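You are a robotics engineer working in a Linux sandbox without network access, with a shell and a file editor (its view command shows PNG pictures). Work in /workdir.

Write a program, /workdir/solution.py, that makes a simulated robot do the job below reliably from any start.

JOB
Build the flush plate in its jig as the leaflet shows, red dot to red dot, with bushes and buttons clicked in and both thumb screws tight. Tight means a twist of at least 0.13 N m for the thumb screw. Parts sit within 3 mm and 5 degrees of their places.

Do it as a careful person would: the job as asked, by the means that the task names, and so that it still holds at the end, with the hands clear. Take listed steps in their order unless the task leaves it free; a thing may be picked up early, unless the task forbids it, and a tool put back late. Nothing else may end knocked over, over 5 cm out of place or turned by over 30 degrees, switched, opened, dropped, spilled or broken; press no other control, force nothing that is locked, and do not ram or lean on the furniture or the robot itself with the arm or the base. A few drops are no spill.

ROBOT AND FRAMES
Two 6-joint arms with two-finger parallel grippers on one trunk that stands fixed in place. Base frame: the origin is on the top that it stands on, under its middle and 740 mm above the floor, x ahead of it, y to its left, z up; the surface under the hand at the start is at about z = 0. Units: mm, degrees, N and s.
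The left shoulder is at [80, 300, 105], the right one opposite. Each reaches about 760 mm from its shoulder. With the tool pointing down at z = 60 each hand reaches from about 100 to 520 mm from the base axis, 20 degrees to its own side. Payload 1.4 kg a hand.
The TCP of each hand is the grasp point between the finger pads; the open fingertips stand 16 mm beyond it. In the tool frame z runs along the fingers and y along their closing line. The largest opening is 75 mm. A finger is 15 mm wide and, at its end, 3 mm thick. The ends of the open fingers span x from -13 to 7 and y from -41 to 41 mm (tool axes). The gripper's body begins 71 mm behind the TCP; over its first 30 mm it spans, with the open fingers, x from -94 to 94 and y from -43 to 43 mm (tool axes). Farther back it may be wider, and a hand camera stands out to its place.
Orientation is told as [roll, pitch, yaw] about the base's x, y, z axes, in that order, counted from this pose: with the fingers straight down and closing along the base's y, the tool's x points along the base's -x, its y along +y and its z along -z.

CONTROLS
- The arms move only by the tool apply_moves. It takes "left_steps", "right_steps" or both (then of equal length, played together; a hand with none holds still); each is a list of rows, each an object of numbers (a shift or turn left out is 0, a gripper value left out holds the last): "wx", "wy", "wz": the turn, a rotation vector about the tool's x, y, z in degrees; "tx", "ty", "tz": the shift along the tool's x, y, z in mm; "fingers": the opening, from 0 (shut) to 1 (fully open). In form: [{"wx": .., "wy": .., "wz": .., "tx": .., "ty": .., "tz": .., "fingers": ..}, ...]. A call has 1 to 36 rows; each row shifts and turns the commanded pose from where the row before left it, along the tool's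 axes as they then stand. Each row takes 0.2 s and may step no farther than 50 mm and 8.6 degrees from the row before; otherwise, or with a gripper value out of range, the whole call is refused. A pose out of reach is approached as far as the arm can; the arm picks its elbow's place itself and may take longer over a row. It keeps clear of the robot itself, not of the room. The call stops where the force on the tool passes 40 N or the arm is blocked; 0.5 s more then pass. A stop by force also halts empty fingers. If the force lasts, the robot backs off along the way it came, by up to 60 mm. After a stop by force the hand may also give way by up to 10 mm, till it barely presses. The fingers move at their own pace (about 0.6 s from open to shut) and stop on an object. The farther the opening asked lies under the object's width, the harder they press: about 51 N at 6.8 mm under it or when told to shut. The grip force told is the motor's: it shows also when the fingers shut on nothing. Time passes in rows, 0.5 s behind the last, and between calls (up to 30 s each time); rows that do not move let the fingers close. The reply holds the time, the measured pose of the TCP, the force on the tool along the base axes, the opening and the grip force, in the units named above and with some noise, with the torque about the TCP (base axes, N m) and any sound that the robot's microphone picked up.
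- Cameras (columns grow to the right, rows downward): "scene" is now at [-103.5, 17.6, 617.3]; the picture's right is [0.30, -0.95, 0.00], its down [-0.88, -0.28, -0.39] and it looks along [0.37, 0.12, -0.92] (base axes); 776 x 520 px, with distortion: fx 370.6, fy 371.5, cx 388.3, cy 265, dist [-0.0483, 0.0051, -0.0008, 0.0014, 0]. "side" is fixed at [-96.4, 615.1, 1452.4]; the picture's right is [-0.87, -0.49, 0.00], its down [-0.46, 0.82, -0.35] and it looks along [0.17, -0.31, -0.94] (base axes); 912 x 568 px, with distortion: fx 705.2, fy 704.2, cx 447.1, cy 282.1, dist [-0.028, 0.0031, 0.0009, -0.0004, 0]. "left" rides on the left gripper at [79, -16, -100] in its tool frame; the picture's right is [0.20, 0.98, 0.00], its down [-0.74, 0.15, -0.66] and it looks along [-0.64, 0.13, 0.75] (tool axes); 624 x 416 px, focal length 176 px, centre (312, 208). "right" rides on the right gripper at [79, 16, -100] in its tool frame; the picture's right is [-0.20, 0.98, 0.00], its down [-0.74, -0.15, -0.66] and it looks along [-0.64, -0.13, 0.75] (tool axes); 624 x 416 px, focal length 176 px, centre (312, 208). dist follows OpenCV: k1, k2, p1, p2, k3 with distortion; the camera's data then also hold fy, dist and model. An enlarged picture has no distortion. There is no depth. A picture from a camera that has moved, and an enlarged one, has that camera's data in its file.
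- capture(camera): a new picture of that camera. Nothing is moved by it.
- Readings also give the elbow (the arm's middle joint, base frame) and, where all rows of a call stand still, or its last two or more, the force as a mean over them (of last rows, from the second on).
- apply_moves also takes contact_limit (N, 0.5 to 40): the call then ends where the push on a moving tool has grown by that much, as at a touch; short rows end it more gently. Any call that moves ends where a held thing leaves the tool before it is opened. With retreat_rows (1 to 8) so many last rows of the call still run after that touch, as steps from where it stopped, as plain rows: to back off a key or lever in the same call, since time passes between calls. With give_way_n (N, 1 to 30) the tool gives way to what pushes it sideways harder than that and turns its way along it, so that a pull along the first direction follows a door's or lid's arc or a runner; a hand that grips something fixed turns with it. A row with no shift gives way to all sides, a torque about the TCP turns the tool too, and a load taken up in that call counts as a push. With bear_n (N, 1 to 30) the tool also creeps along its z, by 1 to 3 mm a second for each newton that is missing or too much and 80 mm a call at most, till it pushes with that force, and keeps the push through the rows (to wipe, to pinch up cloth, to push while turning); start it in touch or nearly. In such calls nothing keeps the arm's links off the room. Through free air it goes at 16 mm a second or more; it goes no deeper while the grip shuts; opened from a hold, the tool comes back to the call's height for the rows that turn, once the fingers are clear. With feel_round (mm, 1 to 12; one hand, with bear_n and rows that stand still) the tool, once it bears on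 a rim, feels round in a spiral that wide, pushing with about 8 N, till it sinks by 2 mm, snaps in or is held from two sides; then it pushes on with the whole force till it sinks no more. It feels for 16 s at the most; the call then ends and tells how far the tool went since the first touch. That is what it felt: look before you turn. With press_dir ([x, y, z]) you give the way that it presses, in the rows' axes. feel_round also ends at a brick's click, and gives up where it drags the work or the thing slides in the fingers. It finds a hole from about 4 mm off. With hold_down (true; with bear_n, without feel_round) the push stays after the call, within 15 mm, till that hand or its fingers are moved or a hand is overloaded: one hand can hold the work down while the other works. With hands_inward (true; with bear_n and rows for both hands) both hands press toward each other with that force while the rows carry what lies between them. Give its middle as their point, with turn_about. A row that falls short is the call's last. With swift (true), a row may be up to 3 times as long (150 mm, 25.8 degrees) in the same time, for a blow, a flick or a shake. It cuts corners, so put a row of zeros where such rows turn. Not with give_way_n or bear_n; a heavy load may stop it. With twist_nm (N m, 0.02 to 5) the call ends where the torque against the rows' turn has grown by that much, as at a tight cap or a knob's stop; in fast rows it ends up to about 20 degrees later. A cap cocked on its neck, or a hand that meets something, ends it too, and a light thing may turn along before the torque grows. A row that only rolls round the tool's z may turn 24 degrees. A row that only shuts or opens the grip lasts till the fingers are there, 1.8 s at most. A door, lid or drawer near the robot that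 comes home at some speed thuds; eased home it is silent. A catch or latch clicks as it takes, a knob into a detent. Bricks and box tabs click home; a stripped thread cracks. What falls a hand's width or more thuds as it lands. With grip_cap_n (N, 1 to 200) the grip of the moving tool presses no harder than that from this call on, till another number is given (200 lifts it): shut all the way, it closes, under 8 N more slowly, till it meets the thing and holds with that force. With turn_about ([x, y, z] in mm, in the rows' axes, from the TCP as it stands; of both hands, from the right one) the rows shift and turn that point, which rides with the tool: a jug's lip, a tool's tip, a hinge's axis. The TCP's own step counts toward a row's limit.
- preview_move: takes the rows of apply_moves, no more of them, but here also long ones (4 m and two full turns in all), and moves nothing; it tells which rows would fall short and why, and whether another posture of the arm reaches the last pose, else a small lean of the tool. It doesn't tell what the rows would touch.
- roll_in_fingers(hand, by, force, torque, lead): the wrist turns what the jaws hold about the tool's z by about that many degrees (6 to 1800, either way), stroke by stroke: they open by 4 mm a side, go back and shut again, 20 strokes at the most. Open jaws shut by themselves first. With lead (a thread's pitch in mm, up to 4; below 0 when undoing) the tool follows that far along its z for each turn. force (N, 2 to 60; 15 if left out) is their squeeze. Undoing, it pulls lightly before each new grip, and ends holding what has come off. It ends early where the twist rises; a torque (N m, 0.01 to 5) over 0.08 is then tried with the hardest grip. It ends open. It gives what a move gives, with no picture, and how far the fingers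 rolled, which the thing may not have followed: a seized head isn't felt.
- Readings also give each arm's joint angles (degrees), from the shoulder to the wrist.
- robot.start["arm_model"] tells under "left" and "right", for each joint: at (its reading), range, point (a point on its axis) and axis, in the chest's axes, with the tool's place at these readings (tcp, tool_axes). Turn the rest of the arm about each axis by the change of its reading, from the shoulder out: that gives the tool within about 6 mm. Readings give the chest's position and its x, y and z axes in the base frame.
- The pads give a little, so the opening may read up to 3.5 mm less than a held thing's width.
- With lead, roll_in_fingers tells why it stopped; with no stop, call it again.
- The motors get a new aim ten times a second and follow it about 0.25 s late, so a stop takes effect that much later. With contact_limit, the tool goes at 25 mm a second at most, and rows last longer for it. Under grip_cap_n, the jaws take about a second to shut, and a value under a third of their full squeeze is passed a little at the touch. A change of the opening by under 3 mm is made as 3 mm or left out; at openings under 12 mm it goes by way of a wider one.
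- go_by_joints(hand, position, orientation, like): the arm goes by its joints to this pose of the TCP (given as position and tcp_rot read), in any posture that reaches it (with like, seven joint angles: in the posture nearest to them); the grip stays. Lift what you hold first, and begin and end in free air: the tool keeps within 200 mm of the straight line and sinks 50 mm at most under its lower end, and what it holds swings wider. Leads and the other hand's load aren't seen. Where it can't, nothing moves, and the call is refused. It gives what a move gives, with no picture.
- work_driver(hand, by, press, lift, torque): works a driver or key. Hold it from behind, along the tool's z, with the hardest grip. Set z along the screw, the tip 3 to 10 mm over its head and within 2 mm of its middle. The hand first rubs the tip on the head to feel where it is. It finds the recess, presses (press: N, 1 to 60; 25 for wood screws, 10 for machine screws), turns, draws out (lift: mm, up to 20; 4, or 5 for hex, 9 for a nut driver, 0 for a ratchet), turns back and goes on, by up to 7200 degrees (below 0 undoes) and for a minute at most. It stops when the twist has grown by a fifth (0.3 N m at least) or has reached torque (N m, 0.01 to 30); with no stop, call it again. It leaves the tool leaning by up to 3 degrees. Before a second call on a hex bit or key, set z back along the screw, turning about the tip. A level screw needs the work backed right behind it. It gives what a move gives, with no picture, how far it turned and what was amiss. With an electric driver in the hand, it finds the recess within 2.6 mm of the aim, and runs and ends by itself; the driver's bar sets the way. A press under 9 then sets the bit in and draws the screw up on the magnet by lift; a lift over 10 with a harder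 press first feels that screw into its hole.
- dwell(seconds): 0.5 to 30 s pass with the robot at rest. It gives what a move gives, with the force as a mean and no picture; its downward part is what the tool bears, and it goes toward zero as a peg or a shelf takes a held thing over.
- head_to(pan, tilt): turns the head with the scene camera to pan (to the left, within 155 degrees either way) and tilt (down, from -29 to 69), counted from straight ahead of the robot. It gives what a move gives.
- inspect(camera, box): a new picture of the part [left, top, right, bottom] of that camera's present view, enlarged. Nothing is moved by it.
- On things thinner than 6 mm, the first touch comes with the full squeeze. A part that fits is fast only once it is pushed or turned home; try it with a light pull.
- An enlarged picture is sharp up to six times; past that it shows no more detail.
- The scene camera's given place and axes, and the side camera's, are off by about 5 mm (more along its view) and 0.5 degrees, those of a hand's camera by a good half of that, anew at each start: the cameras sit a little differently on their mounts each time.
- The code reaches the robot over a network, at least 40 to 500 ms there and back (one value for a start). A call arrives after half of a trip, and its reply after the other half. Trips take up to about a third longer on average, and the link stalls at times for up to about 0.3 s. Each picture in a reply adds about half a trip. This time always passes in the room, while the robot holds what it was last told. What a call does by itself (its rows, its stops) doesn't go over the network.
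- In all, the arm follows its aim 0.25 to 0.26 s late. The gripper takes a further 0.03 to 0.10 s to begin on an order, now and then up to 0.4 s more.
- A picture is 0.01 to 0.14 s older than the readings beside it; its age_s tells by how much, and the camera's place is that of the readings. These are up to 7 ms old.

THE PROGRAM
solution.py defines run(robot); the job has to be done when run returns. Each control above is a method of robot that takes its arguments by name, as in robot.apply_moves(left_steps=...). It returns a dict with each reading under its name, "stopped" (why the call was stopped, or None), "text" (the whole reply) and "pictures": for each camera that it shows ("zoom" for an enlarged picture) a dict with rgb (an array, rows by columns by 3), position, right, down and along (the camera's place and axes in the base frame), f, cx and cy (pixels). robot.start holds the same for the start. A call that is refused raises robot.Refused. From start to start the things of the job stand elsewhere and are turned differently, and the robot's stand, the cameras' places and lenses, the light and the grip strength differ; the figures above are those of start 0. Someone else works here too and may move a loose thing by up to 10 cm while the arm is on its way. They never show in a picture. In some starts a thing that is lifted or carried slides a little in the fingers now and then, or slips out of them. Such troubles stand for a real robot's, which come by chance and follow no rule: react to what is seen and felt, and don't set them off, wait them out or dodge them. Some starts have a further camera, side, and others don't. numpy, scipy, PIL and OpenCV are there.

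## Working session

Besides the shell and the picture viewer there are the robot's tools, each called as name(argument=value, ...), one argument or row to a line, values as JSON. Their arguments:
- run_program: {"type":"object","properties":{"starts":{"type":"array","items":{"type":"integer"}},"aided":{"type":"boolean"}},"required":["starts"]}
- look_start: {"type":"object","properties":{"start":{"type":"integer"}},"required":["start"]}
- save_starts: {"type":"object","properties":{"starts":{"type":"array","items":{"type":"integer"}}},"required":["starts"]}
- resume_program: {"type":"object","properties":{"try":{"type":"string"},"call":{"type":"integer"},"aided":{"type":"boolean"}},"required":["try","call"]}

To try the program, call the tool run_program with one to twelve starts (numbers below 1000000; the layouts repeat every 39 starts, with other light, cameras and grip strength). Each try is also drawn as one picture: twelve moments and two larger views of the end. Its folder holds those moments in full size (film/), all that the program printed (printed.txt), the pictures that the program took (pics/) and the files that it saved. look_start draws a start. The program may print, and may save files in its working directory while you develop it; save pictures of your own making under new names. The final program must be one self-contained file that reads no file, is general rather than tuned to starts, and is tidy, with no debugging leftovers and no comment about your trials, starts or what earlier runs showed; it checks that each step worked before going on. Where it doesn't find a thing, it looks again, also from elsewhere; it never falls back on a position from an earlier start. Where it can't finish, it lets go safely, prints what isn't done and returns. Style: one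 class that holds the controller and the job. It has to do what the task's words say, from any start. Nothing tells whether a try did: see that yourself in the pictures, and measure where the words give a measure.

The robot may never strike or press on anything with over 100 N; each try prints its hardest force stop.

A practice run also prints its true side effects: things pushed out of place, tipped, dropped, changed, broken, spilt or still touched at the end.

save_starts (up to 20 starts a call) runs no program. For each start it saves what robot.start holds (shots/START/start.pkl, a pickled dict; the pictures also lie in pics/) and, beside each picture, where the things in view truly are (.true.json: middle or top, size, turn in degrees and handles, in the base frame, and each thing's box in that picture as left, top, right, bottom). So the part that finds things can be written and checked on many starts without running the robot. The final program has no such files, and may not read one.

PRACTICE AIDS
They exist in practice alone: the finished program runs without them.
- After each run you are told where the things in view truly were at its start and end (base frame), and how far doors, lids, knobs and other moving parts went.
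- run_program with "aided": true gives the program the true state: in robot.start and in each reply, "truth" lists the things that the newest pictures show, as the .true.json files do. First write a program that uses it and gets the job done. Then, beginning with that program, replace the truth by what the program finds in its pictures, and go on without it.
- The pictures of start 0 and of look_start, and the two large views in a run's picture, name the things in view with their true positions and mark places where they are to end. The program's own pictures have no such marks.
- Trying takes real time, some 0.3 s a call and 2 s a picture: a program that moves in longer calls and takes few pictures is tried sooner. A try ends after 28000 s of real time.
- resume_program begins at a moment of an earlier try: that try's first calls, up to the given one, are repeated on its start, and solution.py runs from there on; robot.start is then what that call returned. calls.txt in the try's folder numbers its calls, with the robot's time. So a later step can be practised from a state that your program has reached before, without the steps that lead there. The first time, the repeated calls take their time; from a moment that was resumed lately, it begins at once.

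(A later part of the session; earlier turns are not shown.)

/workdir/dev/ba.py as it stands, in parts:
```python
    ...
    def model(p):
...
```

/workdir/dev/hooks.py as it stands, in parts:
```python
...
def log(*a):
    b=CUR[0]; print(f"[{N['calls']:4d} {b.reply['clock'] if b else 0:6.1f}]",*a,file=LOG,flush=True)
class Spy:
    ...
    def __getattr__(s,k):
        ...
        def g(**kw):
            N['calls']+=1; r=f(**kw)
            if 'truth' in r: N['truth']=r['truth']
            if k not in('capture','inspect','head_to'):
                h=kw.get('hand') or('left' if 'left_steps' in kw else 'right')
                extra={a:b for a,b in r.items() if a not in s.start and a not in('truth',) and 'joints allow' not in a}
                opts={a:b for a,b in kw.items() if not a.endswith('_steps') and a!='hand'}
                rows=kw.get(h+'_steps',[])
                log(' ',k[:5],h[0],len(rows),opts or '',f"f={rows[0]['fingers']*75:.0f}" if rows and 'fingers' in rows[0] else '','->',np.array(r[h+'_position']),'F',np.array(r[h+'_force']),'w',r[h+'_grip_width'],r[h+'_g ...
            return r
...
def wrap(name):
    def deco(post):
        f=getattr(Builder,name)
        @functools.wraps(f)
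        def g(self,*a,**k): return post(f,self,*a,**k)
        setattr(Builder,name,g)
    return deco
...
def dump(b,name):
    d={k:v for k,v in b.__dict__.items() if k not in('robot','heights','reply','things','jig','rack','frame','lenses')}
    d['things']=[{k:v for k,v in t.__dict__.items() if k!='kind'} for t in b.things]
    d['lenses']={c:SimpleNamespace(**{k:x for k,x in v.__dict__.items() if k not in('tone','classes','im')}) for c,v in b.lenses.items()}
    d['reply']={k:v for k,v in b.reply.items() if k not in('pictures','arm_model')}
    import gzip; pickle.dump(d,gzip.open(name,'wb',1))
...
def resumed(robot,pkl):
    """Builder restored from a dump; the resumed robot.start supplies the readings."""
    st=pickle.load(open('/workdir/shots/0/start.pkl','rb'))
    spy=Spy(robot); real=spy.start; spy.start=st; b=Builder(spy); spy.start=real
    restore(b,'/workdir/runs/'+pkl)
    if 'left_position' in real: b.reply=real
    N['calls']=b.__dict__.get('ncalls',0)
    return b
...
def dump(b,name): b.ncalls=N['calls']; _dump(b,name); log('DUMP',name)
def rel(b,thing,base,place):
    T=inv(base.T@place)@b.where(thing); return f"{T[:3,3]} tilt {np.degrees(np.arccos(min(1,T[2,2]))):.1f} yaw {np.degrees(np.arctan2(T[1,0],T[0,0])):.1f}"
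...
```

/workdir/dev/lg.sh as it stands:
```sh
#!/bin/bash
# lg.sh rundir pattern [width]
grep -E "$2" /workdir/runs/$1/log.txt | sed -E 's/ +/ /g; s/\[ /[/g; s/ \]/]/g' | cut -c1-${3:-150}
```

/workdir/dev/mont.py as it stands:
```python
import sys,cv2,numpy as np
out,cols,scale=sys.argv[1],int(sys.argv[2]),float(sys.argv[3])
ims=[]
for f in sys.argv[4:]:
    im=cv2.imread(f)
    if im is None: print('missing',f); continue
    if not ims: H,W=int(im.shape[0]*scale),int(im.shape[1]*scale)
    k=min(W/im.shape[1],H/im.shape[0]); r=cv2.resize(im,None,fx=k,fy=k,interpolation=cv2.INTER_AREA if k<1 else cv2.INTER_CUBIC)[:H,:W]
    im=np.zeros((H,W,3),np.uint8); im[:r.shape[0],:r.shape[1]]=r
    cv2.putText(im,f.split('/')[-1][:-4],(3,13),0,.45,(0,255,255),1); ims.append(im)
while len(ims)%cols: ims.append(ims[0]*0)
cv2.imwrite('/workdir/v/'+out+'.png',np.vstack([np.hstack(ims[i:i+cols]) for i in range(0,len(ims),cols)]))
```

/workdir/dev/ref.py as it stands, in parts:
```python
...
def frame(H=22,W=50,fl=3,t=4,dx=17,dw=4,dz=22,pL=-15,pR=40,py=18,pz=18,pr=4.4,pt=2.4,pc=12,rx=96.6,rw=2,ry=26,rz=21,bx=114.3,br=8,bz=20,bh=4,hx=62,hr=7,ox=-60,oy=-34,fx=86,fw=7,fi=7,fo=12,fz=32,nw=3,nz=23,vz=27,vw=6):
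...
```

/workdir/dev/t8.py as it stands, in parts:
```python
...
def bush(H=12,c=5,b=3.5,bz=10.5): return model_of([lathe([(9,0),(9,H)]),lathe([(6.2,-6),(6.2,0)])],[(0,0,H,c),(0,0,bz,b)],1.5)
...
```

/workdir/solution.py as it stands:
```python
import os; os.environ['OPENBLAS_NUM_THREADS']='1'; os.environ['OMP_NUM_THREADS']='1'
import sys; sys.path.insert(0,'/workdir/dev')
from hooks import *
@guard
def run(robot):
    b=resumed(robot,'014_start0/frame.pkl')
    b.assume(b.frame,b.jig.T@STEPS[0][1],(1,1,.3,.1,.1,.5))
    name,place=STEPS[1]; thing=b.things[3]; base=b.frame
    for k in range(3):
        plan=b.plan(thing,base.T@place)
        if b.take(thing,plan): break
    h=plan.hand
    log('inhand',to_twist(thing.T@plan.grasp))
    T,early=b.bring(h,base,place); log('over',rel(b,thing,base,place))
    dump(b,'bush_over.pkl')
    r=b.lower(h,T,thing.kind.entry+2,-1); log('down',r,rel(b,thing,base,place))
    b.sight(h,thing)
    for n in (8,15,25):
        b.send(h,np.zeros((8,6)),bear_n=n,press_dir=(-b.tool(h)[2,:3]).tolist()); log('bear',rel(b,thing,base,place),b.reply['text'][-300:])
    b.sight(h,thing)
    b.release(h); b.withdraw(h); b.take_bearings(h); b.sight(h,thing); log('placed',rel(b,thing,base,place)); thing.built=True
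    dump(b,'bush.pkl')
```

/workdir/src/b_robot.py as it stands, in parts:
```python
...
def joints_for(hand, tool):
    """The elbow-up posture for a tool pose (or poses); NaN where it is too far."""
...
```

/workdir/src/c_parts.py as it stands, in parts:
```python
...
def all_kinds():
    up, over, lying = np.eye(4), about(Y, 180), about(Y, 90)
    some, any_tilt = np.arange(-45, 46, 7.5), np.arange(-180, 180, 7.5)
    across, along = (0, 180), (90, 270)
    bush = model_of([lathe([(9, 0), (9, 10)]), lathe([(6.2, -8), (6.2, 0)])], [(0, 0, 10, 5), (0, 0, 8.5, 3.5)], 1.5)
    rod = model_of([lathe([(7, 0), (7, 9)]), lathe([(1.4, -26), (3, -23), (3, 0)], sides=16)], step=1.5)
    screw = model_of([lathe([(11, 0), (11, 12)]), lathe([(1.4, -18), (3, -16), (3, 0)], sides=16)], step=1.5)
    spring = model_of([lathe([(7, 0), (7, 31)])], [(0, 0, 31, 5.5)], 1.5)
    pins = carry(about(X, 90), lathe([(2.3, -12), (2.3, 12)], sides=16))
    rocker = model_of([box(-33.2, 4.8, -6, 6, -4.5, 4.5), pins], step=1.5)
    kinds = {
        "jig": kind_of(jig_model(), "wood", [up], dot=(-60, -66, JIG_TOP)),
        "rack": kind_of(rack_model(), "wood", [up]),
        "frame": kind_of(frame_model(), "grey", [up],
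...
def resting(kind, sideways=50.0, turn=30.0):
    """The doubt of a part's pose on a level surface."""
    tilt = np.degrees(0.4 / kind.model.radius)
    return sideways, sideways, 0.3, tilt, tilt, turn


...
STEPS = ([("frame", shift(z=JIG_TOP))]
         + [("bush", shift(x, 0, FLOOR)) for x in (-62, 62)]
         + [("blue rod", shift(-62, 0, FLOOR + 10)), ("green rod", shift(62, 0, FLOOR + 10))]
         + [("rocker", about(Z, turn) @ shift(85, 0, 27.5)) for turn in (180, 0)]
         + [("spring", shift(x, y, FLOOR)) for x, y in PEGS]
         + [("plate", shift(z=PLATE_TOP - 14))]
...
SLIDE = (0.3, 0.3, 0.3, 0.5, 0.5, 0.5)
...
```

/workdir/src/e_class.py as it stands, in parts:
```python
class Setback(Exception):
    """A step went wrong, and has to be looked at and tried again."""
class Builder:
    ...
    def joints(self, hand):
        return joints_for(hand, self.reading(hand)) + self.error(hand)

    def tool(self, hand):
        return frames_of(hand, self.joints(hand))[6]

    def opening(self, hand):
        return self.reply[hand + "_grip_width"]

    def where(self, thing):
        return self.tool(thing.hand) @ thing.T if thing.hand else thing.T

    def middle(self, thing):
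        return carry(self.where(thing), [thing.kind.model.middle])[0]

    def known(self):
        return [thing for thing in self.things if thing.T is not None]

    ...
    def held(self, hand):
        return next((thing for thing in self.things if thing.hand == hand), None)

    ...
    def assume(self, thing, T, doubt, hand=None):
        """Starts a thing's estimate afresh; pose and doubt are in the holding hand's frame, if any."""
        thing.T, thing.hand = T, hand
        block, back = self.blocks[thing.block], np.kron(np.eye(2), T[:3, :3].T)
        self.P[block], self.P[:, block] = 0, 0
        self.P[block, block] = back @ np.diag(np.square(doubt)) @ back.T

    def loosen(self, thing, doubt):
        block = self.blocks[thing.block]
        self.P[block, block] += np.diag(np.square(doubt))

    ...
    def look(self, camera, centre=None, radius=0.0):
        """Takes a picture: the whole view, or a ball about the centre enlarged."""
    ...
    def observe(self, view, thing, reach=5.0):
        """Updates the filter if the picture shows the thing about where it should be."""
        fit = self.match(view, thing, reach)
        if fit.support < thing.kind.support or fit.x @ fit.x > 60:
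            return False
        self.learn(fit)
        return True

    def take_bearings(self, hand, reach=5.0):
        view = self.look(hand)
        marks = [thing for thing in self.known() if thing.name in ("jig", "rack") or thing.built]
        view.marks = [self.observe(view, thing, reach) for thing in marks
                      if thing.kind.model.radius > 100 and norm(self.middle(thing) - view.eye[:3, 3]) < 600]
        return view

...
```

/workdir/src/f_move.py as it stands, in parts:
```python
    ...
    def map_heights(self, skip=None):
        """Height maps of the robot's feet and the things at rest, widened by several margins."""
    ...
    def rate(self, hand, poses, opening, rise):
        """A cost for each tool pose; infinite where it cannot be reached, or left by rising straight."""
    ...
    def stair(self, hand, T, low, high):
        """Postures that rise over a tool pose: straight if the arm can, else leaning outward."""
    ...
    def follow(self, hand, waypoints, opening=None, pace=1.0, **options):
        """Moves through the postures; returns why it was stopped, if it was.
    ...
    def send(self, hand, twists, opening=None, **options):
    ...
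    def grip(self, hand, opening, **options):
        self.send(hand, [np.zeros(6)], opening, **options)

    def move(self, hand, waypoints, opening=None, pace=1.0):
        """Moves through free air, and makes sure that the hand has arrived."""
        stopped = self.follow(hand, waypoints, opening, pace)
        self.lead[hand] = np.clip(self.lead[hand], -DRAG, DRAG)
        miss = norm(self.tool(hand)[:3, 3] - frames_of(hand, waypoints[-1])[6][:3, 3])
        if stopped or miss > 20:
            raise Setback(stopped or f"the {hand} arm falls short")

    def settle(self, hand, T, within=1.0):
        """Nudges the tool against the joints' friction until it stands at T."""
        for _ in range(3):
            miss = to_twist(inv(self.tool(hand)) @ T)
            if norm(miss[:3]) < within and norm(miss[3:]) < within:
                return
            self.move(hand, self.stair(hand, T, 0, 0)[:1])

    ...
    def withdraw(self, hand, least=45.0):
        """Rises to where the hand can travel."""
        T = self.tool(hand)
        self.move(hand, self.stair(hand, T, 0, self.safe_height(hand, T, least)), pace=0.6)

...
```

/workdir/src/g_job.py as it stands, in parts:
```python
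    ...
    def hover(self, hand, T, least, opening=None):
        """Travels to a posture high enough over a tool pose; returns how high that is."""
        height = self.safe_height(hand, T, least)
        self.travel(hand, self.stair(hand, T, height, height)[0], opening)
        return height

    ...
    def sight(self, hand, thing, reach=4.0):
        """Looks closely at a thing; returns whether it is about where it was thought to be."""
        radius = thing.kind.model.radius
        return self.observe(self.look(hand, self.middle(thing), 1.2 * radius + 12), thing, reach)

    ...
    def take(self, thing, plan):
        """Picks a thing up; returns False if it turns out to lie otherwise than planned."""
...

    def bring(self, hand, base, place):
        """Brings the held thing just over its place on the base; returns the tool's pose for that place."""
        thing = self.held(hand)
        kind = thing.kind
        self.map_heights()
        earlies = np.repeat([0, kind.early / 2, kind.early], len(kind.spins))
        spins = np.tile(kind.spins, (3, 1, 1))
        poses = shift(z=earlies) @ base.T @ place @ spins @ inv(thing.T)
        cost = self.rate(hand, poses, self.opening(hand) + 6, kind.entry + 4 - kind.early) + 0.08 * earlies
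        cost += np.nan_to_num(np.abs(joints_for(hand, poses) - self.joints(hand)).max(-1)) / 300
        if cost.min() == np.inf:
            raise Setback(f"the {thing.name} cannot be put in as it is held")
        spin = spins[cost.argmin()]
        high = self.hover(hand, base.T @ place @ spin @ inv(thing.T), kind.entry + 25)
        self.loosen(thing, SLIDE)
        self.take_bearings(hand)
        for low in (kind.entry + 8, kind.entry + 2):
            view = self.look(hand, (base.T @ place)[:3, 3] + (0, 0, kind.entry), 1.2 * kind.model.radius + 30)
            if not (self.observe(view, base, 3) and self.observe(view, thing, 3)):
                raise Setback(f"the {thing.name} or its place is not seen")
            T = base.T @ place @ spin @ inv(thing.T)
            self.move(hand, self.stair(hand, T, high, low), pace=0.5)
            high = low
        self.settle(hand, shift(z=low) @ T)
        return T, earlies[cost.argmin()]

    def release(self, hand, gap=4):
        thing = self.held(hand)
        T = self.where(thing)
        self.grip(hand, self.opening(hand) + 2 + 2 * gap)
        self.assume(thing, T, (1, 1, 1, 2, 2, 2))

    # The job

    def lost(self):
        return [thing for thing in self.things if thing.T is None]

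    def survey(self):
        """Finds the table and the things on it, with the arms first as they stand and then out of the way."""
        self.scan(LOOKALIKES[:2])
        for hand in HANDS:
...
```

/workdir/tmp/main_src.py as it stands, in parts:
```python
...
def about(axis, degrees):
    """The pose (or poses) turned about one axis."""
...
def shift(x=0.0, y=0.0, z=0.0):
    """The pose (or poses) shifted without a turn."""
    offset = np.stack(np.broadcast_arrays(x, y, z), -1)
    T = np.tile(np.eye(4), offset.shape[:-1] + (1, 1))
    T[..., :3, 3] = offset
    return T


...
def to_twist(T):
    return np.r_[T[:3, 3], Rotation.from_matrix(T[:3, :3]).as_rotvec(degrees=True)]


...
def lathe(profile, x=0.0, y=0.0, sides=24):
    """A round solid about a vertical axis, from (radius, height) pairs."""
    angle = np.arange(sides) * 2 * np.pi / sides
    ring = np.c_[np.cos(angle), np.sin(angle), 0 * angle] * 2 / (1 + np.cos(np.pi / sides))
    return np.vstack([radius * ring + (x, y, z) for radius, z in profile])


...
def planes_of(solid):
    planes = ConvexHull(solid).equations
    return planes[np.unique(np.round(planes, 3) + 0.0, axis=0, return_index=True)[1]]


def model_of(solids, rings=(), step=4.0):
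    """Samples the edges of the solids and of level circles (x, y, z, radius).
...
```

resume_program(
  try="014_start0",
  call=87,
)

```text
start 0: the program ran to its end; ended at 159 s after 26 calls; force stops 0; side effects: none; picture: runs/018_start0/film.png
truly, at the start (base frame, mm): back frame middle [219.0, 504.0, 16.0], turned 118.0 degrees; face plate middle [494.0, 569.0, 7.0], turned 56.0 degrees; blue push rod middle [393.0, -145.0, 5.0], turned 85.0 degrees; rocker middle [54.0, -149.0, 5.0], turned -70.0 degrees; green push rod middle [213.0, -129.0, 21.0], turned 71.0 degrees; rocker middle [574.0, -177.0, 5.0], turned 170.0 degrees; spring middle [289.0, -40.0, 45.0], turned -90.0 degrees; spring middle [289.0, -80.0, 45.0], turned -90.0 degrees; spring middle [289.0, -120.0, 45.0], turned -90.0 degrees; spring middle [289.0, -160.0, 45.0], turned -90.0 degrees; guide bush middle [422.0, 271.0, 9.0], turned -48.0 degrees; thumb screw middle [169.0, -257.0, 11.0], turned 120.0 degrees; large button middle [467.0, 41.0, 8.0], turned -93.0 degrees; guide bush middle [356.0, -215.0, 9.0], turned 65.0 degrees; thumb screw middle [211.0, -327.0, 11.0], turned 93.0 degrees; small button middle [450.0, -74.0, 8.0], turned 94.0 degrees
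truly, at the end (base frame, mm): back frame middle [295.0, 180.0, 34.0], turned -90.0 degrees; face plate middle [494.0, 569.0, 7.0], turned 56.0 degrees; blue push rod middle [393.0, -145.0, 5.0], turned 85.0 degrees; rocker middle [54.0, -149.0, 5.0], turned -70.0 degrees; green push rod middle [213.0, -129.0, 21.0], turned 71.0 degrees; rocker middle [574.0, -177.0, 5.0], turned 170.0 degrees; spring middle [289.0, -40.0, 45.0], turned -90.0 degrees; spring middle [289.0, -80.0, 45.0], turned -90.0 degrees; spring middle [289.0, -120.0, 45.0], turned -90.0 degrees; spring middle [289.0, -160.0, 45.0], turned -90.0 degrees; guide bush middle [295.0, 242.0, 23.0], turned -29.0 degrees; thumb screw middle [169.0, -257.0, 11.0], turned 120.0 degrees; large button middle [467.0, 41.0, 8.0], turned -93.0 degrees; guide bush middle [356.0, -215.0, 9.0], turned 65.0 degrees; thumb screw middle [211.0, -327.0, 11.0], turned 93.0 degrees; small button middle [450.0, -74.0, 8.0], turned 94.0 degrees
 last):
  File "/workdir/dev/hooks.py", line 95, in run
    try: f(robot)
         ~^^^^^^^
  File "solution.py", line 21, in run
    b.release(h); b.withdraw(h); b.take_bearings(h); b.sight(h,thing); log('placed',rel(b,thing,base,place)); thing.built=True
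                  ~~~~~~~~~~^^^
  File "/workdir/runs/018_start0/main_src.py", line 1252, in withdraw
    self.move(hand, self.stair(hand, T, 0, self.safe_height(hand, T, least)), pace=0.6)
    ~~~~~~~~~^^^^^^^^^^^^^^^^^^^^^^^^^^^^^^^^^^^^^^^^^^^^^^^^^^^^^^^^^^^^^^^^^^^^^^^^^^
  File "/workdir/runs/018_start0/main_src.py", line 1203, in move
    raise Setback(stopped or f"the {hand} arm falls short")
main.Setback: the left arm falls short

cpu 2 calls 113
```

```bash
cd /workdir; dev/lg.sh $(ls runs | tail -1) . 260
```

```text
[87 131.0] PLAN bush [426. 270.7 7.9] tilt 0.6 yaw -1.8 left cost 1.1 rise 6 w 18 q [-11.7 25.1 97.3 57.4 0.6 -80.1] tilt 1 0.1s
[88 131.0] apply l 5 f=75 -> [428.8 265.7 81.8] F [-6.5 0.5 -2.6] w 74.8 0.0 
[89 133.1] see l jig OK sup 0.79 seen 0.65 chi 15.1 d [-3.6 -1. -1.2 -0.1 0.4 -0.] [296.5 178.3 0.5] tilt 0.0 yaw -90.1
[89 133.1] see l rack NO sup 0.21 seen 0.15 chi 9.2 d [0. 1.9 -1. -0. 0.1 0.2] [265.8 -141.6 0.9] tilt 0.2 yaw -90.1
[89 133.1] see l frame OK sup 0.79 seen 0.45 chi 2.1 d [-0.6 -0.6 -0.6 -0. -0.1 0.1] [296.3 178.2 18.3] tilt 0.1 yaw -90.1
[90 133.1] see l bush OK sup 0.82 seen 1.00 chi 10.3 d [-2.3 -2.2 0.1 -0.5 0.1 -4.5] [423.8 269.3 8.] tilt 0.2 yaw -6.3
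[91 133.1] apply l 5 f=42 -> [427.8 267.2 37.5] F [3.1 -0.7 1.9] w 41.9 0.1 
[92 135.4] see l bush OK sup 0.62 seen 1.00 chi 3.5 d [-0.7 0.1 -0.1 -0.3 0. 1.5] [423.7 269.4 8.1] tilt 0.3 yaw -4.8
[93 135.4] apply l 4 {'contact_limit': 12} -> [426.9 266.6 23.9] F [0.6 0. 1.4] w 41.9 0.0 
[94 137.4] apply l 1 {'grip_cap_n': 60} f=0 -> [427.1 267. 23.6] F [3.8 -0.4 1.9] w 16.6 50.7 {'left_mean force': [-2.09, 0.28, 0.41], 'right_mean force': [0.85, 0.24, 0.83]}
[95 138.6] apply l 1 -> [426.3 266.5 38.1] F [-0.6 0.1 -1.5] w 16.6 51.0 
[96 139.5] see l bush held OK sup 0.50 seen 0.64 chi 5.5 d [0.2 -0.5 -0.8 3. 0.6 -0.1] [423.5 268.4 21.7] tilt 2.9 yaw -4.6
[96 139.5] inhand [-1.4 0.3 -0.2 0.6 3.3 0.1]
[97 139.5] apply l 6 -> [300.6 239.9 91.9] F [3.2 -0.5 1.7] w 16.6 50.8 
[98 141.7] see l jig OK sup 0.91 seen 0.63 chi 3.0 d [1.7 -0.6 0.2 -0.1 -0.3 -0.1] [296.5 178. 0.5] tilt 0.0 yaw -90.1
[98 141.7] see l rack OK sup 0.79 seen 0.60 chi 1.1 d [-0.2 0.3 -0.6 0. 0.1 0.] [265.7 -141.9 0.9] tilt 0.2 yaw -90.2
[98 141.7] see l frame OK sup 0.81 seen 0.64 chi 1.0 d [0.1 0.1 -0. -0. 0. -0.1] [296.4 178.3 18.2] tilt 0.0 yaw -90.2
[99 141.7] see l frame OK sup 0.68 seen 0.97 chi 1.7 d [-0. -0.1 0.1 -0.1 -0. -0.1] [296.4 178.3 18.3] tilt 0.0 yaw -90.2
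[99 141.7] see l bush held OK sup 0.48 seen 0.63 chi 1.5 d [0. 0. 0.1 -0.7 0. 0.] [298.3 241. 74.9] tilt 0.9 yaw 15.2
[100 141.7] apply l 4 -> [299. 239. 55.5] F [-1.2 0.8 -0.2] w 16.6 51.5 
[101 143.9] see l frame OK sup 0.66 seen 0.94 chi 1.2 d [0.2 -0.8 -0.1 -0.1 -0. -0.] [296.3 178.3 18.3] tilt 0.0 yaw -90.2
[101 143.9] see l bush held OK sup 0.46 seen 0.65 chi 1.1 d [-0.1 0.2 0.1 0.1 0.1 -0.] [296.8 240.4 38.7] tilt 0.3 yaw 15.1
[102 143.9] apply l 1 -> [298. 238.6 48.2] F [0.4 -0.5 1.3] w 16.6 51.4 
[103 145.2] apply l 1 -> [297.3 240.3 49.4] F [-1.4 -0.4 -0.9] w 16.6 51.3 
[104 146.1] apply l 1 -> [298. 238. 49.4] F [-2.4 2.4 -0.3] w 16.6 51.0 
[105 146.9] apply l 1 -> [299.4 239. 48.6] F [-1.6 -1.4 -1.5] w 16.6 50.8 
[105 147.8] over [-0.1 0.6 9.6] tilt 0.1 yaw 105.3
[105 147.8] DUMP bush_over.pkl
[106 147.8] apply l 4 {'contact_limit': 12} -> [299.3 238.4 39.6] F [1.6 -0.9 4.] w 16.6 51.0 
[106 149.4] down None [0.5 0.4 0.6] tilt 0.2 yaw 104.6
[107 149.4] see l bush held OK sup 0.45 seen 0.49 chi 2.1 d [0.1 -0.1 -0.1 0.1 0.2 -0.1] [296.9 239.6 22.7] tilt 0.1 yaw 14.2
[108 149.4] apply l 8 {'bear_n': 8, 'press_dir': [0.05139804372924301, -0.014529601860136201, 0.998572547074369]} -> [299.4 238.5 39.1] F [1.1 0.5 9.6] w 16.6 51.2 {'left_mean force': [0.62, -0.87, 9.09], 'right_mean force': [0.61, -0.06, 0.56]}
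[108 151.9] bear [0.5 0.4 -0.1] tilt 0.1 yaw 104.5 t_joint angles: [-38.9, -36.7, 0.0, 120.6, 68.5, 88.5, 3.0]
right_elbow: [-47.0, -213.0, 317.0]
left joints allow a turn about the tool's z of: [50.0, -190.0]
chest position: [0.1, 0.1, 105.0]
chest axes: [[1.0, 0.0, 0.0001], [0.0, 1.0, 0.0001], [-0.0001, -0.0001, 1.0]]
head pan, tilt: [-50.0, 58.0]
[109 151.9] apply l 8 {'bear_n': 15, 'press_dir': [0.04966730416466686, -0.014701381268019861, 0.9986576131416746]} -> [299.3 238.8 38.3] F [-1.2 -0.4 16.3] w 16.6 51.2 {'left_mean force': [0.07, -1.25, 15.48], 'right_mean force': [0.51, -0.2, 0.32]}
[109 154.2] bear [0.2 0.5 -0.9] tilt 0.6 yaw 104.5 t_joint angles: [-38.9, -36.7, 0.0, 120.6, 68.5, 88.5, 3.0]
right_elbow: [-47.0, -213.0, 317.0]
left joints allow a turn about the tool's z of: [50.0, -190.0]
chest position: [0.1, 0.1, 105.0]
chest axes: [[1.0, 0.0, 0.0002], [0.0, 1.0, 0.0001], [-0.0002, -0.0001, 1.0]]
head pan, tilt: [-50.0, 58.0]
[110 154.2] apply l 8 {'bear_n': 25, 'press_dir': [0.05087769253524453, -0.026856661367806345, 0.998343718436924]} -> [298.9 238.7 37.] F [-0.9 -2.2 26.4] w 16.6 51.4 {'left_mean force': [-0.8, -2.1, 24.06], 'right_mean force': [0.54, -0.19, 0.45], 'heard': 's
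[110 156.5] bear [0.2 0.1 -2.2] tilt 0.9 yaw 104.4 es: [-38.9, -36.7, 0.0, 120.6, 68.5, 88.5, 3.0]
right_elbow: [-47.0, -213.0, 317.0]
left joints allow a turn about the tool's z of: [50.0, -190.0]
chest position: [0.1, 0.1, 105.0]
chest axes: [[1.0, 0.0, 0.0002], [0.0, 1.0, 0.0002], [-0.0002, -0.0002, 1.0]]
head pan, tilt: [-50.0, 58.0]
heard: snap
[111 156.5] see l bush held NO sup 0.43 seen 0.36 chi 1.9 d [0.2 -0. 0.1 0. -0. 0.1] [296.6 240. 20.] tilt 0.9 yaw 14.2
[112 156.5] apply l 1 f=27 -> [303. 239.3 37.5] F [-1.9 -1.8 25.2] w 26.8 0.6 {'left_mean force': [-2.2, -1.65, 24.66], 'right_mean force': [0.43, 0.02, 0.34]}
[113 157.9] apply l 4 -> [299.1 240.7 56.3] F [0.8 -0.1 -0.3] w 26.7 0.1 
[113 159.4] , self.safe_height(hand, T, least)), pace=0.6)
 ~~~~~~~~~^^^^^^^^^^^^^^^^^^^^^^^^^^^^^^^^^^^^^^^^^^^^^^^^^^^^^^^^^^^^^^^^^^^^^^^^^^
 File "/workdir/runs/018_start0/main_src.py", line 1203, in move
 raise Setback(stopped or f"the {hand} arm falls short")
main.Setback: the left arm falls short
```

```bash
cd /workdir; python dev/mont.py a 3 0.85 runs/018_start0/o/{0090,0092,0096,0099,0101,0107}.jpg
```

```text
(no output)
```

View /workdir/v/a.png

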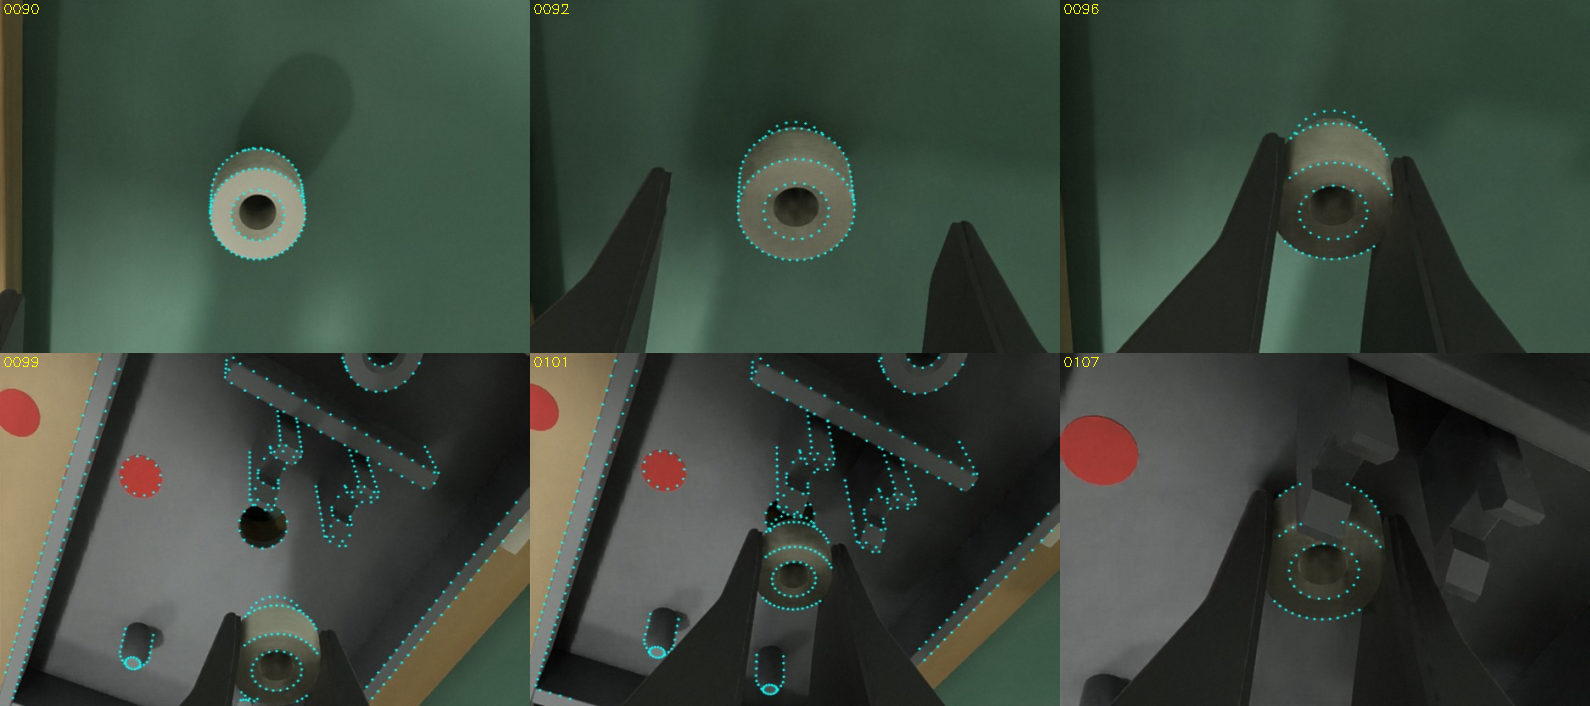

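```bash
cd /workdir; python - <<'EOF'
def sub(f,a,b,n=1):
    s=open(f).read(); assert s.count(a)>=1,(f,a); open(f,'w').write(s.replace(a,b) if n==0 else s.replace(a,b,n))
c='src/c_parts.py'; e='src/e_class.py'; g='src/g_job.py'
sub(c,'''    bush = model_of([lathe([(9, 0), (9, 10)]), lathe([(6.2, -8), (6.2, 0)])], [(0, 0, 10, 5), (0, 0, 8.5, 3.5)], 1.5)
''','''    bush = model_of([lathe([(9, 0), (9, 10)]), lathe([(4.6, -8), (6, -5), (6, 0)])], [(0, 0, 8.5, 3.5)], 1.5)
    bush.hulls[0] = planes_of(lathe([(9, 0), (9, 8.5)]))
''')
sub(e,"if fit.support < thing.kind.support or","if fit.support < thing.kind.support - 0.12 * (thing.built or bool(thing.hand)) or")
s=open(g).read()
a=s.index('    def bring('); b=s.index('    # The job')
s=s[:a]+'''    def bring(self, hand, base, place):
        """Brings the held thing just over its place on the base, or on the table if there is none.

        Returns the tool's pose for that place, and how far above it to let go.
        """
        thing = self.held(hand)
        kind = thing.kind
        entry, early = (kind.entry, kind.early) if base else (2, 0)

        def goal():
            return base.T @ place if base else place

        self.map_heights()
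        earlies, spins = np.repeat([0, early / 2, early], len(kind.spins)), np.tile(kind.spins, (3, 1, 1))
        poses = shift(z=earlies) @ goal() @ spins @ inv(thing.T)
        cost = self.rate(hand, poses, self.opening(hand) + 6, entry + 4 - early) + 0.08 * earlies
        cost += np.nan_to_num(np.abs(joints_for(hand, poses) - self.joints(hand)).max(-1)) / 300
        if cost.min() == np.inf:
            raise Setback(f"the {thing.name} cannot be put there as it is held")
        spin = spins[cost.argmin()]
        high = self.hover(hand, goal() @ spin @ inv(thing.T), entry + 22)
        self.loosen(thing, SLIDE)
        self.take_bearings(hand)
        for low in (entry + 8, entry + 2):
            view = self.look(hand, goal()[:3, 3] + (0, 0, entry), 1.2 * kind.model.radius + 30)
            if not all([self.observe(view, seen, 3) for seen in (base, thing) if seen]):
                raise Setback(f"the {thing.name} or its place is not seen")
            T = goal() @ spin @ inv(thing.T)
            self.move(hand, self.stair(hand, T, high, low), pace=0.5)
            high = low
        self.settle(hand, shift(z=low) @ T, 1.2)
        return T, earlies[cost.argmin()]

    def height_over(self, hand, T):
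        return self.tool(hand)[Z, 3] - T[Z, 3]

    def insert(self, hand, T, early):
        """Lowers the held thing into its place, circling lightly wherever it catches."""
        for radius in (0, 0, 1.5, 2.5, 3.5):
            high = self.height_over(hand, T)
            if radius and high < early + 1.2:
                break
            low = max(high - 6, early - 1.5)
            while not radius and low > early - 1.5 and high - self.height_over(hand, T) < 1e9:
                break
            circle = about(Z, np.arange(0, 720, 45))[:, :2, 0] * np.linspace(radius, radius / 2, 16)[:, None]
            path = [self.stair(hand, shift(*xy) @ T, low, low)[0] for xy in circle] if radius else []
            self.follow(hand, path + self.stair(hand, T, low if radius else high, low), pace=0.05 if radius else 0.2)
        return self.height_over(hand, T) < early + 2

    def bear(self, hand, force, rows=6, **options):
        """Pushes straight down with so many newtons; returns what was heard."""
        self.send(hand, np.zeros((rows, 6)), bear_n=force, press_dir=(-self.tool(hand)[Z, :3]).tolist(), **options)
        self.lead[hand] = 0 * DRAG
        return self.reply.get("heard", "")

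    def release(self, hand, gap=4):
        thing = self.held(hand)
        T = self.where(thing)
        self.follow(hand, [self.joints(hand)])
        self.grip(hand, self.opening(hand) + 2 + 2 * gap)
        self.assume(thing, T, (1, 1, 1, 2, 2, 2))

'''+s[b:]
a=s.index('    def insert('); b=s.index('    def bear(')
s=s[:a]+'''    def insert(self, hand, T, early):
        """Lowers the held thing into its place, circling lightly wherever it catches."""
        radii, caught = [1.5, 2.5, 3.5], False
        while (high := self.height_over(hand, T)) > early + 1.2 and radii:
            low = max(high - 7, early - 1.5)
            if caught:
                circle = about(Z, np.arange(0, 720, 45))[:, :2, 0] * np.linspace(1, 0.5, 16)[:, None] * radii.pop(0)
                path = [self.stair(hand, shift(*xy) @ T, low, low)[0] for xy in [*circle, (0, 0)]]
                self.follow(hand, path, pace=0.05)
            else:
                self.follow(hand, self.stair(hand, T, high, low), pace=0.2)
            caught = self.height_over(hand, T) > low + 2.5
        return self.height_over(hand, T) < early + 2

'''+s[b:]
s+='''
    def fetch(self, thing, base, place):
        """Gets the thing into a hand with a grasp that suits its place, by way of the table if need be."""
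        for _ in range(6):
            plan = self.plan(thing, base.T @ place)
            if not self.take(thing, plan):
                if thing.T is None:
                    raise Setback(f"the {thing.name} is not where it was")
            elif plan.stop is None:
                return plan.hand
            else:
                self.insert(plan.hand, *self.bring(plan.hand, None, plan.stop))
                self.release(plan.hand)
                self.withdraw(plan.hand)
                self.assume(thing, self.level(thing), resting(thing.kind, 2, 5))
        raise Setback(f"the {thing.name} cannot be got hold of")

    @staticmethod
    def level(thing):
        return thing.T

    def fit(self, name, place):
        """One step of the leaflet."""
        base = self.jig if name == "frame" else self.frame
        thing = min((thing for thing in self.known() if thing.name == name and not thing.built),
                    key=lambda thing: norm(self.middle(thing) - (base.T @ place)[:3, 3]))
        hand = self.fetch(thing, base, place)
        home = self.insert(hand, *self.bring(hand, base, place))
        if name == "bush":
            home = "snap" in self.bear(hand, 30, 8)
            self.bear(hand, 1, 8)
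        self.release(hand)
        self.withdraw(hand)
        self.assume(thing, base.T @ place, (1.5, 1.5, 1.5, 3, 3, 3))
        thing.built = True
        self.take_bearings(hand)
        self.sight(hand, thing)
        return thing, home
'''
open(g,'w').write(s)
EOF
cat >> dev/hooks.py <<'EOF'
@wrap('insert')
def _(f,self,hand,T,early):
    log('INSERT from',to_twist(inv(T)@self.tool(hand)),'early',early); r=f(self,hand,T,early); log('INSERTED',r,self.tool(hand)[:3,3]-T[:3,3]); return r
def steps(b,first,last):
    for n in range(first,last):
        name,place=STEPS[n]; log('STEP',n,name); thing,home=b.fit(name,place)
        log('DONE',name,home,rel(b,thing,b.jig if n==0 else b.frame,place)); dump(b,f's{n}.pkl')
EOF
sed -i "s/'joints allow' not in a}/'joints allow' not in a and 'mean force' not in a}/; s/opts={a:b for a,b in kw.items() if not a.endswith('_steps') and a!='hand'}/opts={a:b for a,b in kw.items() if not a.endswith('_steps') and a not in('hand','press_dir')}/" dev/hooks.py
cat dev/head.txt - > solution.py <<'EOF'
@guard
def run(robot):
    b=resumed(robot,'014_start0/frame.pkl')
    b.assume(b.frame,b.jig.T@STEPS[0][1],(1,1,.3,.1,.1,.5))
    steps(b,1,7)
EOF
```

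```text
(no output)
```

resume_program(
  try="014_start0",
  call=87,
)

```text
start 0: the program ran to its end; ended at 205 s after 54 calls; force stops 0; side effects: none; picture: runs/019_start0/film.png
truly, at the start (base frame, mm): back frame middle [219.0, 504.0, 16.0], turned 118.0 degrees; face plate middle [494.0, 569.0, 7.0], turned 56.0 degrees; blue push rod middle [393.0, -145.0, 5.0], turned 85.0 degrees; rocker middle [54.0, -149.0, 5.0], turned -70.0 degrees; green push rod middle [213.0, -129.0, 21.0], turned 71.0 degrees; rocker middle [574.0, -177.0, 5.0], turned 170.0 degrees; spring middle [289.0, -40.0, 45.0], turned -90.0 degrees; spring middle [289.0, -80.0, 45.0], turned -90.0 degrees; spring middle [289.0, -120.0, 45.0], turned -90.0 degrees; spring middle [289.0, -160.0, 45.0], turned -90.0 degrees; guide bush middle [422.0, 271.0, 9.0], turned -48.0 degrees; thumb screw middle [169.0, -257.0, 11.0], turned 120.0 degrees; large button middle [467.0, 41.0, 8.0], turned -93.0 degrees; guide bush middle [356.0, -215.0, 9.0], turned 65.0 degrees; thumb screw middle [211.0, -327.0, 11.0], turned 93.0 degrees; small button middle [450.0, -74.0, 8.0], turned 94.0 degrees
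truly, at the end (base frame, mm): back frame middle [295.0, 180.0, 34.0], turned -90.0 degrees; face plate middle [494.0, 569.0, 7.0], turned 56.0 degrees; blue push rod middle [393.0, -145.0, 5.0], turned 85.0 degrees; rocker middle [54.0, -149.0, 5.0], turned -70.0 degrees; green push rod middle [213.0, -129.0, 21.0], turned 71.0 degrees; rocker middle [574.0, -177.0, 5.0], turned 170.0 degrees; spring middle [289.0, -40.0, 45.0], turned -90.0 degrees; spring middle [289.0, -80.0, 45.0], turned -90.0 degrees; spring middle [289.0, -120.0, 45.0], turned -90.0 degrees; spring middle [289.0, -160.0, 45.0], turned -90.0 degrees; guide bush middle [295.0, 242.0, 23.0], turned -34.0 degrees; thumb screw middle [169.0, -257.0, 11.0], turned 120.0 degrees; large button middle [467.0, 41.0, 8.0], turned -93.0 degrees; guide bush middle [295.0, 118.0, 24.0], turned 85.0 degrees; thumb screw middle [211.0, -327.0, 11.0], turned 93.0 degrees; small button middle [450.0, -74.0, 8.0], turned 94.0 degrees
ks.py", line 104, in steps
    name,place=STEPS[n]; log('STEP',n,name); thing,home=b.fit(name,place)
                                                        ~~~~~^^^^^^^^^^^^
  File "/workdir/runs/019_start0/main_src.py", line 1439, in fit
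    self.withdraw(hand)
    ~~~~~~~~~~~~~^^^^^^
  File "/workdir/runs/019_start0/main_src.py", line 1253, in withdraw
    self.move(hand, self.stair(hand, T, 0, self.safe_height(hand, T, least)), pace=0.6)
    ~~~~~~~~~^^^^^^^^^^^^^^^^^^^^^^^^^^^^^^^^^^^^^^^^^^^^^^^^^^^^^^^^^^^^^^^^^^^^^^^^^^
  File "/workdir/runs/019_start0/main_src.py", line 1204, in move
    raise Setback(stopped or f"the {hand} arm falls short")
main.Setback: the right arm falls short

cpu 3 calls 141
```

```bash
cd /workdir; dev/lg.sh $(ls runs | tail -1) 'STEP|DONE|PLAN|INSERT|NO|heard|held|Set|f=0' 170
```

```text
[87 131.0] STEP 1 bush
[87 131.0] PLAN bush [426. 270.7 7.9] tilt 0.6 yaw -1.8 left cost 1.1 rise 6 w 18 q [-11.7 25.1 97.3 57.4 0.6 -80.1] tilt 1 0.1s
[89 133.1] see l rack NO sup 0.21 seen 0.15 chi 11.6 d [0.1 2.3 -0.9 -0. 0.1 0.2] [265.8 -141.6 0.9] tilt 0.2 yaw -90.1
[95 138.2] apply l 1 {'grip_cap_n': 60} f=0 -> [426.1 268.1 24.1] F [-1. 0.1 -0.7] w 16.6 50.5 
[97 140.2] see l bush held OK sup 0.60 seen 0.64 chi 3.5 d [0.2 -0.2 -0.9 2.2 0.1 0.4] [423.3 269.6 22.6] tilt 2.3 yaw 1.7
[100 142.4] see l bush held OK sup 0.59 seen 0.62 chi 0.2 d [-0. 0.1 -0. 0.1 -0. -0.1] [297.6 239.9 72.9] tilt 0.4 yaw 14.9
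[102 144.6] see l bush held OK sup 0.54 seen 0.62 chi 4.1 d [-0.1 0.4 0.4 -0. 0.1 -0.1] [297.4 240.3 37.1] tilt 0.4 yaw 14.4
[105 147.7] INSERT from [-0.2 0.1 -10.4 -0.1 0.3 -0.1] early 0.0
[107 150.2] INSERTED True [0.2 0.2 0.1]
[108 150.2] apply l 8 {'bear_n': 30} -> [298. 240. 36.3] F [-1.4 -4.1 27.6] w 16.6 50.7 {'heard': 'snap'}
[114 158.0] DONE bush True [0.3 0.2 -0.2] tilt 0.5 yaw 2.4
[114 158.0] STEP 2 bush
[114 158.0] PLAN bush [358.2 -217.1 7.8] tilt 0.6 yaw -2.3 right cost 1.5 rise 6 w 18 q [18.4 13.2 112.4 49.7 6.6 54.] tilt 8 0.1s
[117 167.8] see r frame NO sup 0.00 seen 0.00 chi 0.0 d [0. 0. 0. 0. 0. 0.] [296.4 177.6 18.3] tilt 0.1 yaw -90.4
[124 173.7] apply r 1 {'grip_cap_n': 60} f=0 -> [355.8 -211.1 27.1] F [-0.7 -0.3 -0.2] w 16.6 51.0 
[126 176.1] see r bush held OK sup 0.61 seen 0.67 chi 1.9 d [0.3 -0.1 0.1 -1.9 0.4 -0.] [356.4 -218.2 22.6] tilt 1.2 yaw -3.2
[128 179.3] see r rack NO sup 0.00 seen 0.00 chi 0.0 d [0. 0. 0. 0. 0. 0.] [264.5 -142.8 0.9] tilt 0.3 yaw -90.4
[129 179.3] see r bush held OK sup 0.56 seen 0.62 chi 0.3 d [-0.1 -0.2 0.1 -0.2 -0.1 0.] [297.3 113.1 73.9] tilt 1.4 yaw 14.6
[131 181.5] see r bush held OK sup 0.61 seen 0.65 chi 1.1 d [0.1 0. 0. -0.1 0.1 0.1] [295.7 116.9 35.7] tilt 0.1 yaw 14.8
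[132 182.7] INSERT from [-1.2 -0.6 -9.5 0.1 0.3 -0.] early 0.0
[136 196.6] INSERTED False [1.5 1.8 6.5]
 raise Setback(stopped or f"the {hand} arm falls short")
main.Setback: the right arm falls short
```

```bash
cd /workdir; dev/lg.sh $(ls runs | tail -1) '^\[ 1(0[5-9]|1[0-4]|2[7-9]|3|4)' 170; python dev/mont.py a 3 0.85 runs/019_start0/o/{0128,0129,0131}.jpg
```

```text
[105 146.8] apply l 1 -> [299.3 239.9 50.2] F [-0.7 0.6 0.] w 16.6 50.9 
[105 147.7] INSERT from [-0.2 0.1 -10.4 -0.1 0.3 -0.1] early 0.0
[106 147.7] apply l 4 -> [299.5 238.5 42.8] F [0.6 -0.2 3.5] w 16.6 51.0 
[107 149.3] apply l 1 -> [299.6 239.9 39.9] F [3.1 -1.1 2.8] w 16.6 51.2 
[107 150.2] INSERTED True [0.2 0.2 0.1]
[108 150.2] apply l 8 {'bear_n': 30} -> [298. 240. 36.3] F [-1.4 -4.1 27.6] w 16.6 50.7 {'heard': 'snap'}
[109 152.5] apply l 8 {'bear_n': 1} -> [299.5 239.6 38.3] F [-3.3 -1.8 6.7] w 16.6 51.2 
[110 154.7] apply l 1 -> [299.5 239.6 38.3] F [-3.8 -1.1 5.5] w 16.6 50.4 
[111 155.6] apply l 1 f=27 -> [300.7 240. 38.3] F [-2.4 -1.5 4.9] w 26.8 0.3 
[112 156.5] apply l 4 -> [299.7 241.5 76.2] F [0.4 0.9 -1.2] w 26.7 0.1 
[113 158.0] see l jig OK sup 0.91 seen 0.66 chi 0.6 d [-0.1 -0.6 -0.1 -0.1 0. 0.] [296.5 178. 0.5] tilt 0.0 yaw -90.1
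[113 158.0] see l rack OK sup 0.76 seen 0.56 chi 1.0 d [-0.1 0.3 -0.6 0. 0.1 0.] [265.8 -141.8 0.8] tilt 0.2 yaw -90.2
[113 158.0] see l frame OK sup 0.82 seen 0.68 chi 0.5 d [-0.1 0.1 -0.1 -0. 0. -0.] [296.5 178.3 18.3] tilt 0.0 yaw -90.3
[114 158.0] see l bush OK sup 0.85 seen 0.95 chi 0.7 d [0.2 0.3 -0.3 0.3 0.5 2.4] [296.9 240.1 22.] tilt 0.5 yaw -87.9
[114 158.0] DONE bush True [0.3 0.2 -0.2] tilt 0.5 yaw 2.4
[114 158.0] DUMP s1.pkl
[114 158.0] STEP 2 bush
[114 158.0] PLAN bush [358.2 -217.1 7.8] tilt 0.6 yaw -2.3 right cost 1.5 rise 6 w 18 q [18.4 13.2 112.4 49.7 6.6 54.] tilt 8 0.1s
[127 176.1] apply r 11 -> [290. 125.4 98.1] F [-3.1 -4.7 -2.] w 16.6 50.8 
[128 179.3] see r jig OK sup 0.66 seen 0.60 chi 12.4 d [-2.1 1.4 -1.8 -0.1 0.5 -0.1] [296.5 176.9 0.4] tilt 0.0 yaw -90.3
[128 179.3] see r rack NO sup 0.00 seen 0.00 chi 0.0 d [0. 0. 0. 0. 0. 0.] [264.5 -142.8 0.9] tilt 0.3 yaw -90.4
[128 179.3] see r frame OK sup 0.55 seen 0.68 chi 3.4 d [0.4 -0.2 -0.2 -0. 0.1 -0.] [296.3 177.1 18.2] tilt 0.0 yaw -90.5
[129 179.3] see r frame OK sup 0.46 seen 0.92 chi 3.9 d [0.7 0.1 -0.3 0.1 -0.1 -0.1] [296.3 176.8 18.1] tilt 0.1 yaw -90.5
[129 179.3] see r bush held OK sup 0.56 seen 0.62 chi 0.3 d [-0.1 -0.2 0.1 -0.2 -0.1 0.] [297.3 113.1 73.9] tilt 1.4 yaw 14.6
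[130 179.3] apply r 4 -> [288.6 128.5 60.] F [2.4 4.6 2.1] w 16.6 50.8 
[131 181.5] see r frame OK sup 0.46 seen 0.79 chi 3.7 d [0.8 0.4 -0.3 0.1 0. -0.2] [296.3 176.6 18.1] tilt 0.1 yaw -90.6
[131 181.5] see r bush held OK sup 0.61 seen 0.65 chi 1.1 d [0.1 0. 0. -0.1 0.1 0.1] [295.7 116.9 35.7] tilt 0.1 yaw 14.8
[132 181.5] apply r 1 -> [289.2 125.8 55.9] F [-2.4 -4.7 -1.7] w 16.6 51.0 
[132 182.7] INSERT from [-1.2 -0.6 -9.5 0.1 0.3 -0.] early 0.0
[133 182.7] apply r 4 -> [287.6 127.4 53.2] F [5.1 8.6 3.8] w 16.6 50.7 
[134 184.2] apply r 13 -> [288.4 126.9 53.] F [0.7 1.5 3.1] w 16.6 51.1 
[135 187.5] apply r 17 -> [288.4 127.6 53.1] F [1.2 3.2 2.6] w 16.6 51.4 
[136 191.6] apply r 22 -> [290. 128. 53.] F [-2.1 -3.6 0.5] w 16.6 51.2 
[136 196.6] INSERTED False [1.5 1.8 6.5]
[137 196.6] apply r 8 {'bear_n': 30} -> [288.8 127.9 50.7] F [-3.5 -5.3 15.3] w 16.6 51.1 
[138 199.0] apply r 8 {'bear_n': 1} -> [289. 127.9 51.6] F [-3.4 -7.5 6.8] w 16.6 50.9 
[139 201.3] apply r 1 -> [289.1 127.9 51.6] F [-4.8 -7.3 8.4] w 16.6 51.1 
[140 202.2] apply r 1 f=27 -> [289.6 128.8 44.1] F [-0.6 -2.7 7.9] w 26.6 0.0 
[141 203.3] apply r 4 -> [290.2 129.1 63.9] F [-0.2 -1.8 -0.3] w 26.6 0.1 
[141 204.8] self.safe_height(hand, T, least)), pace=0.6)
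```

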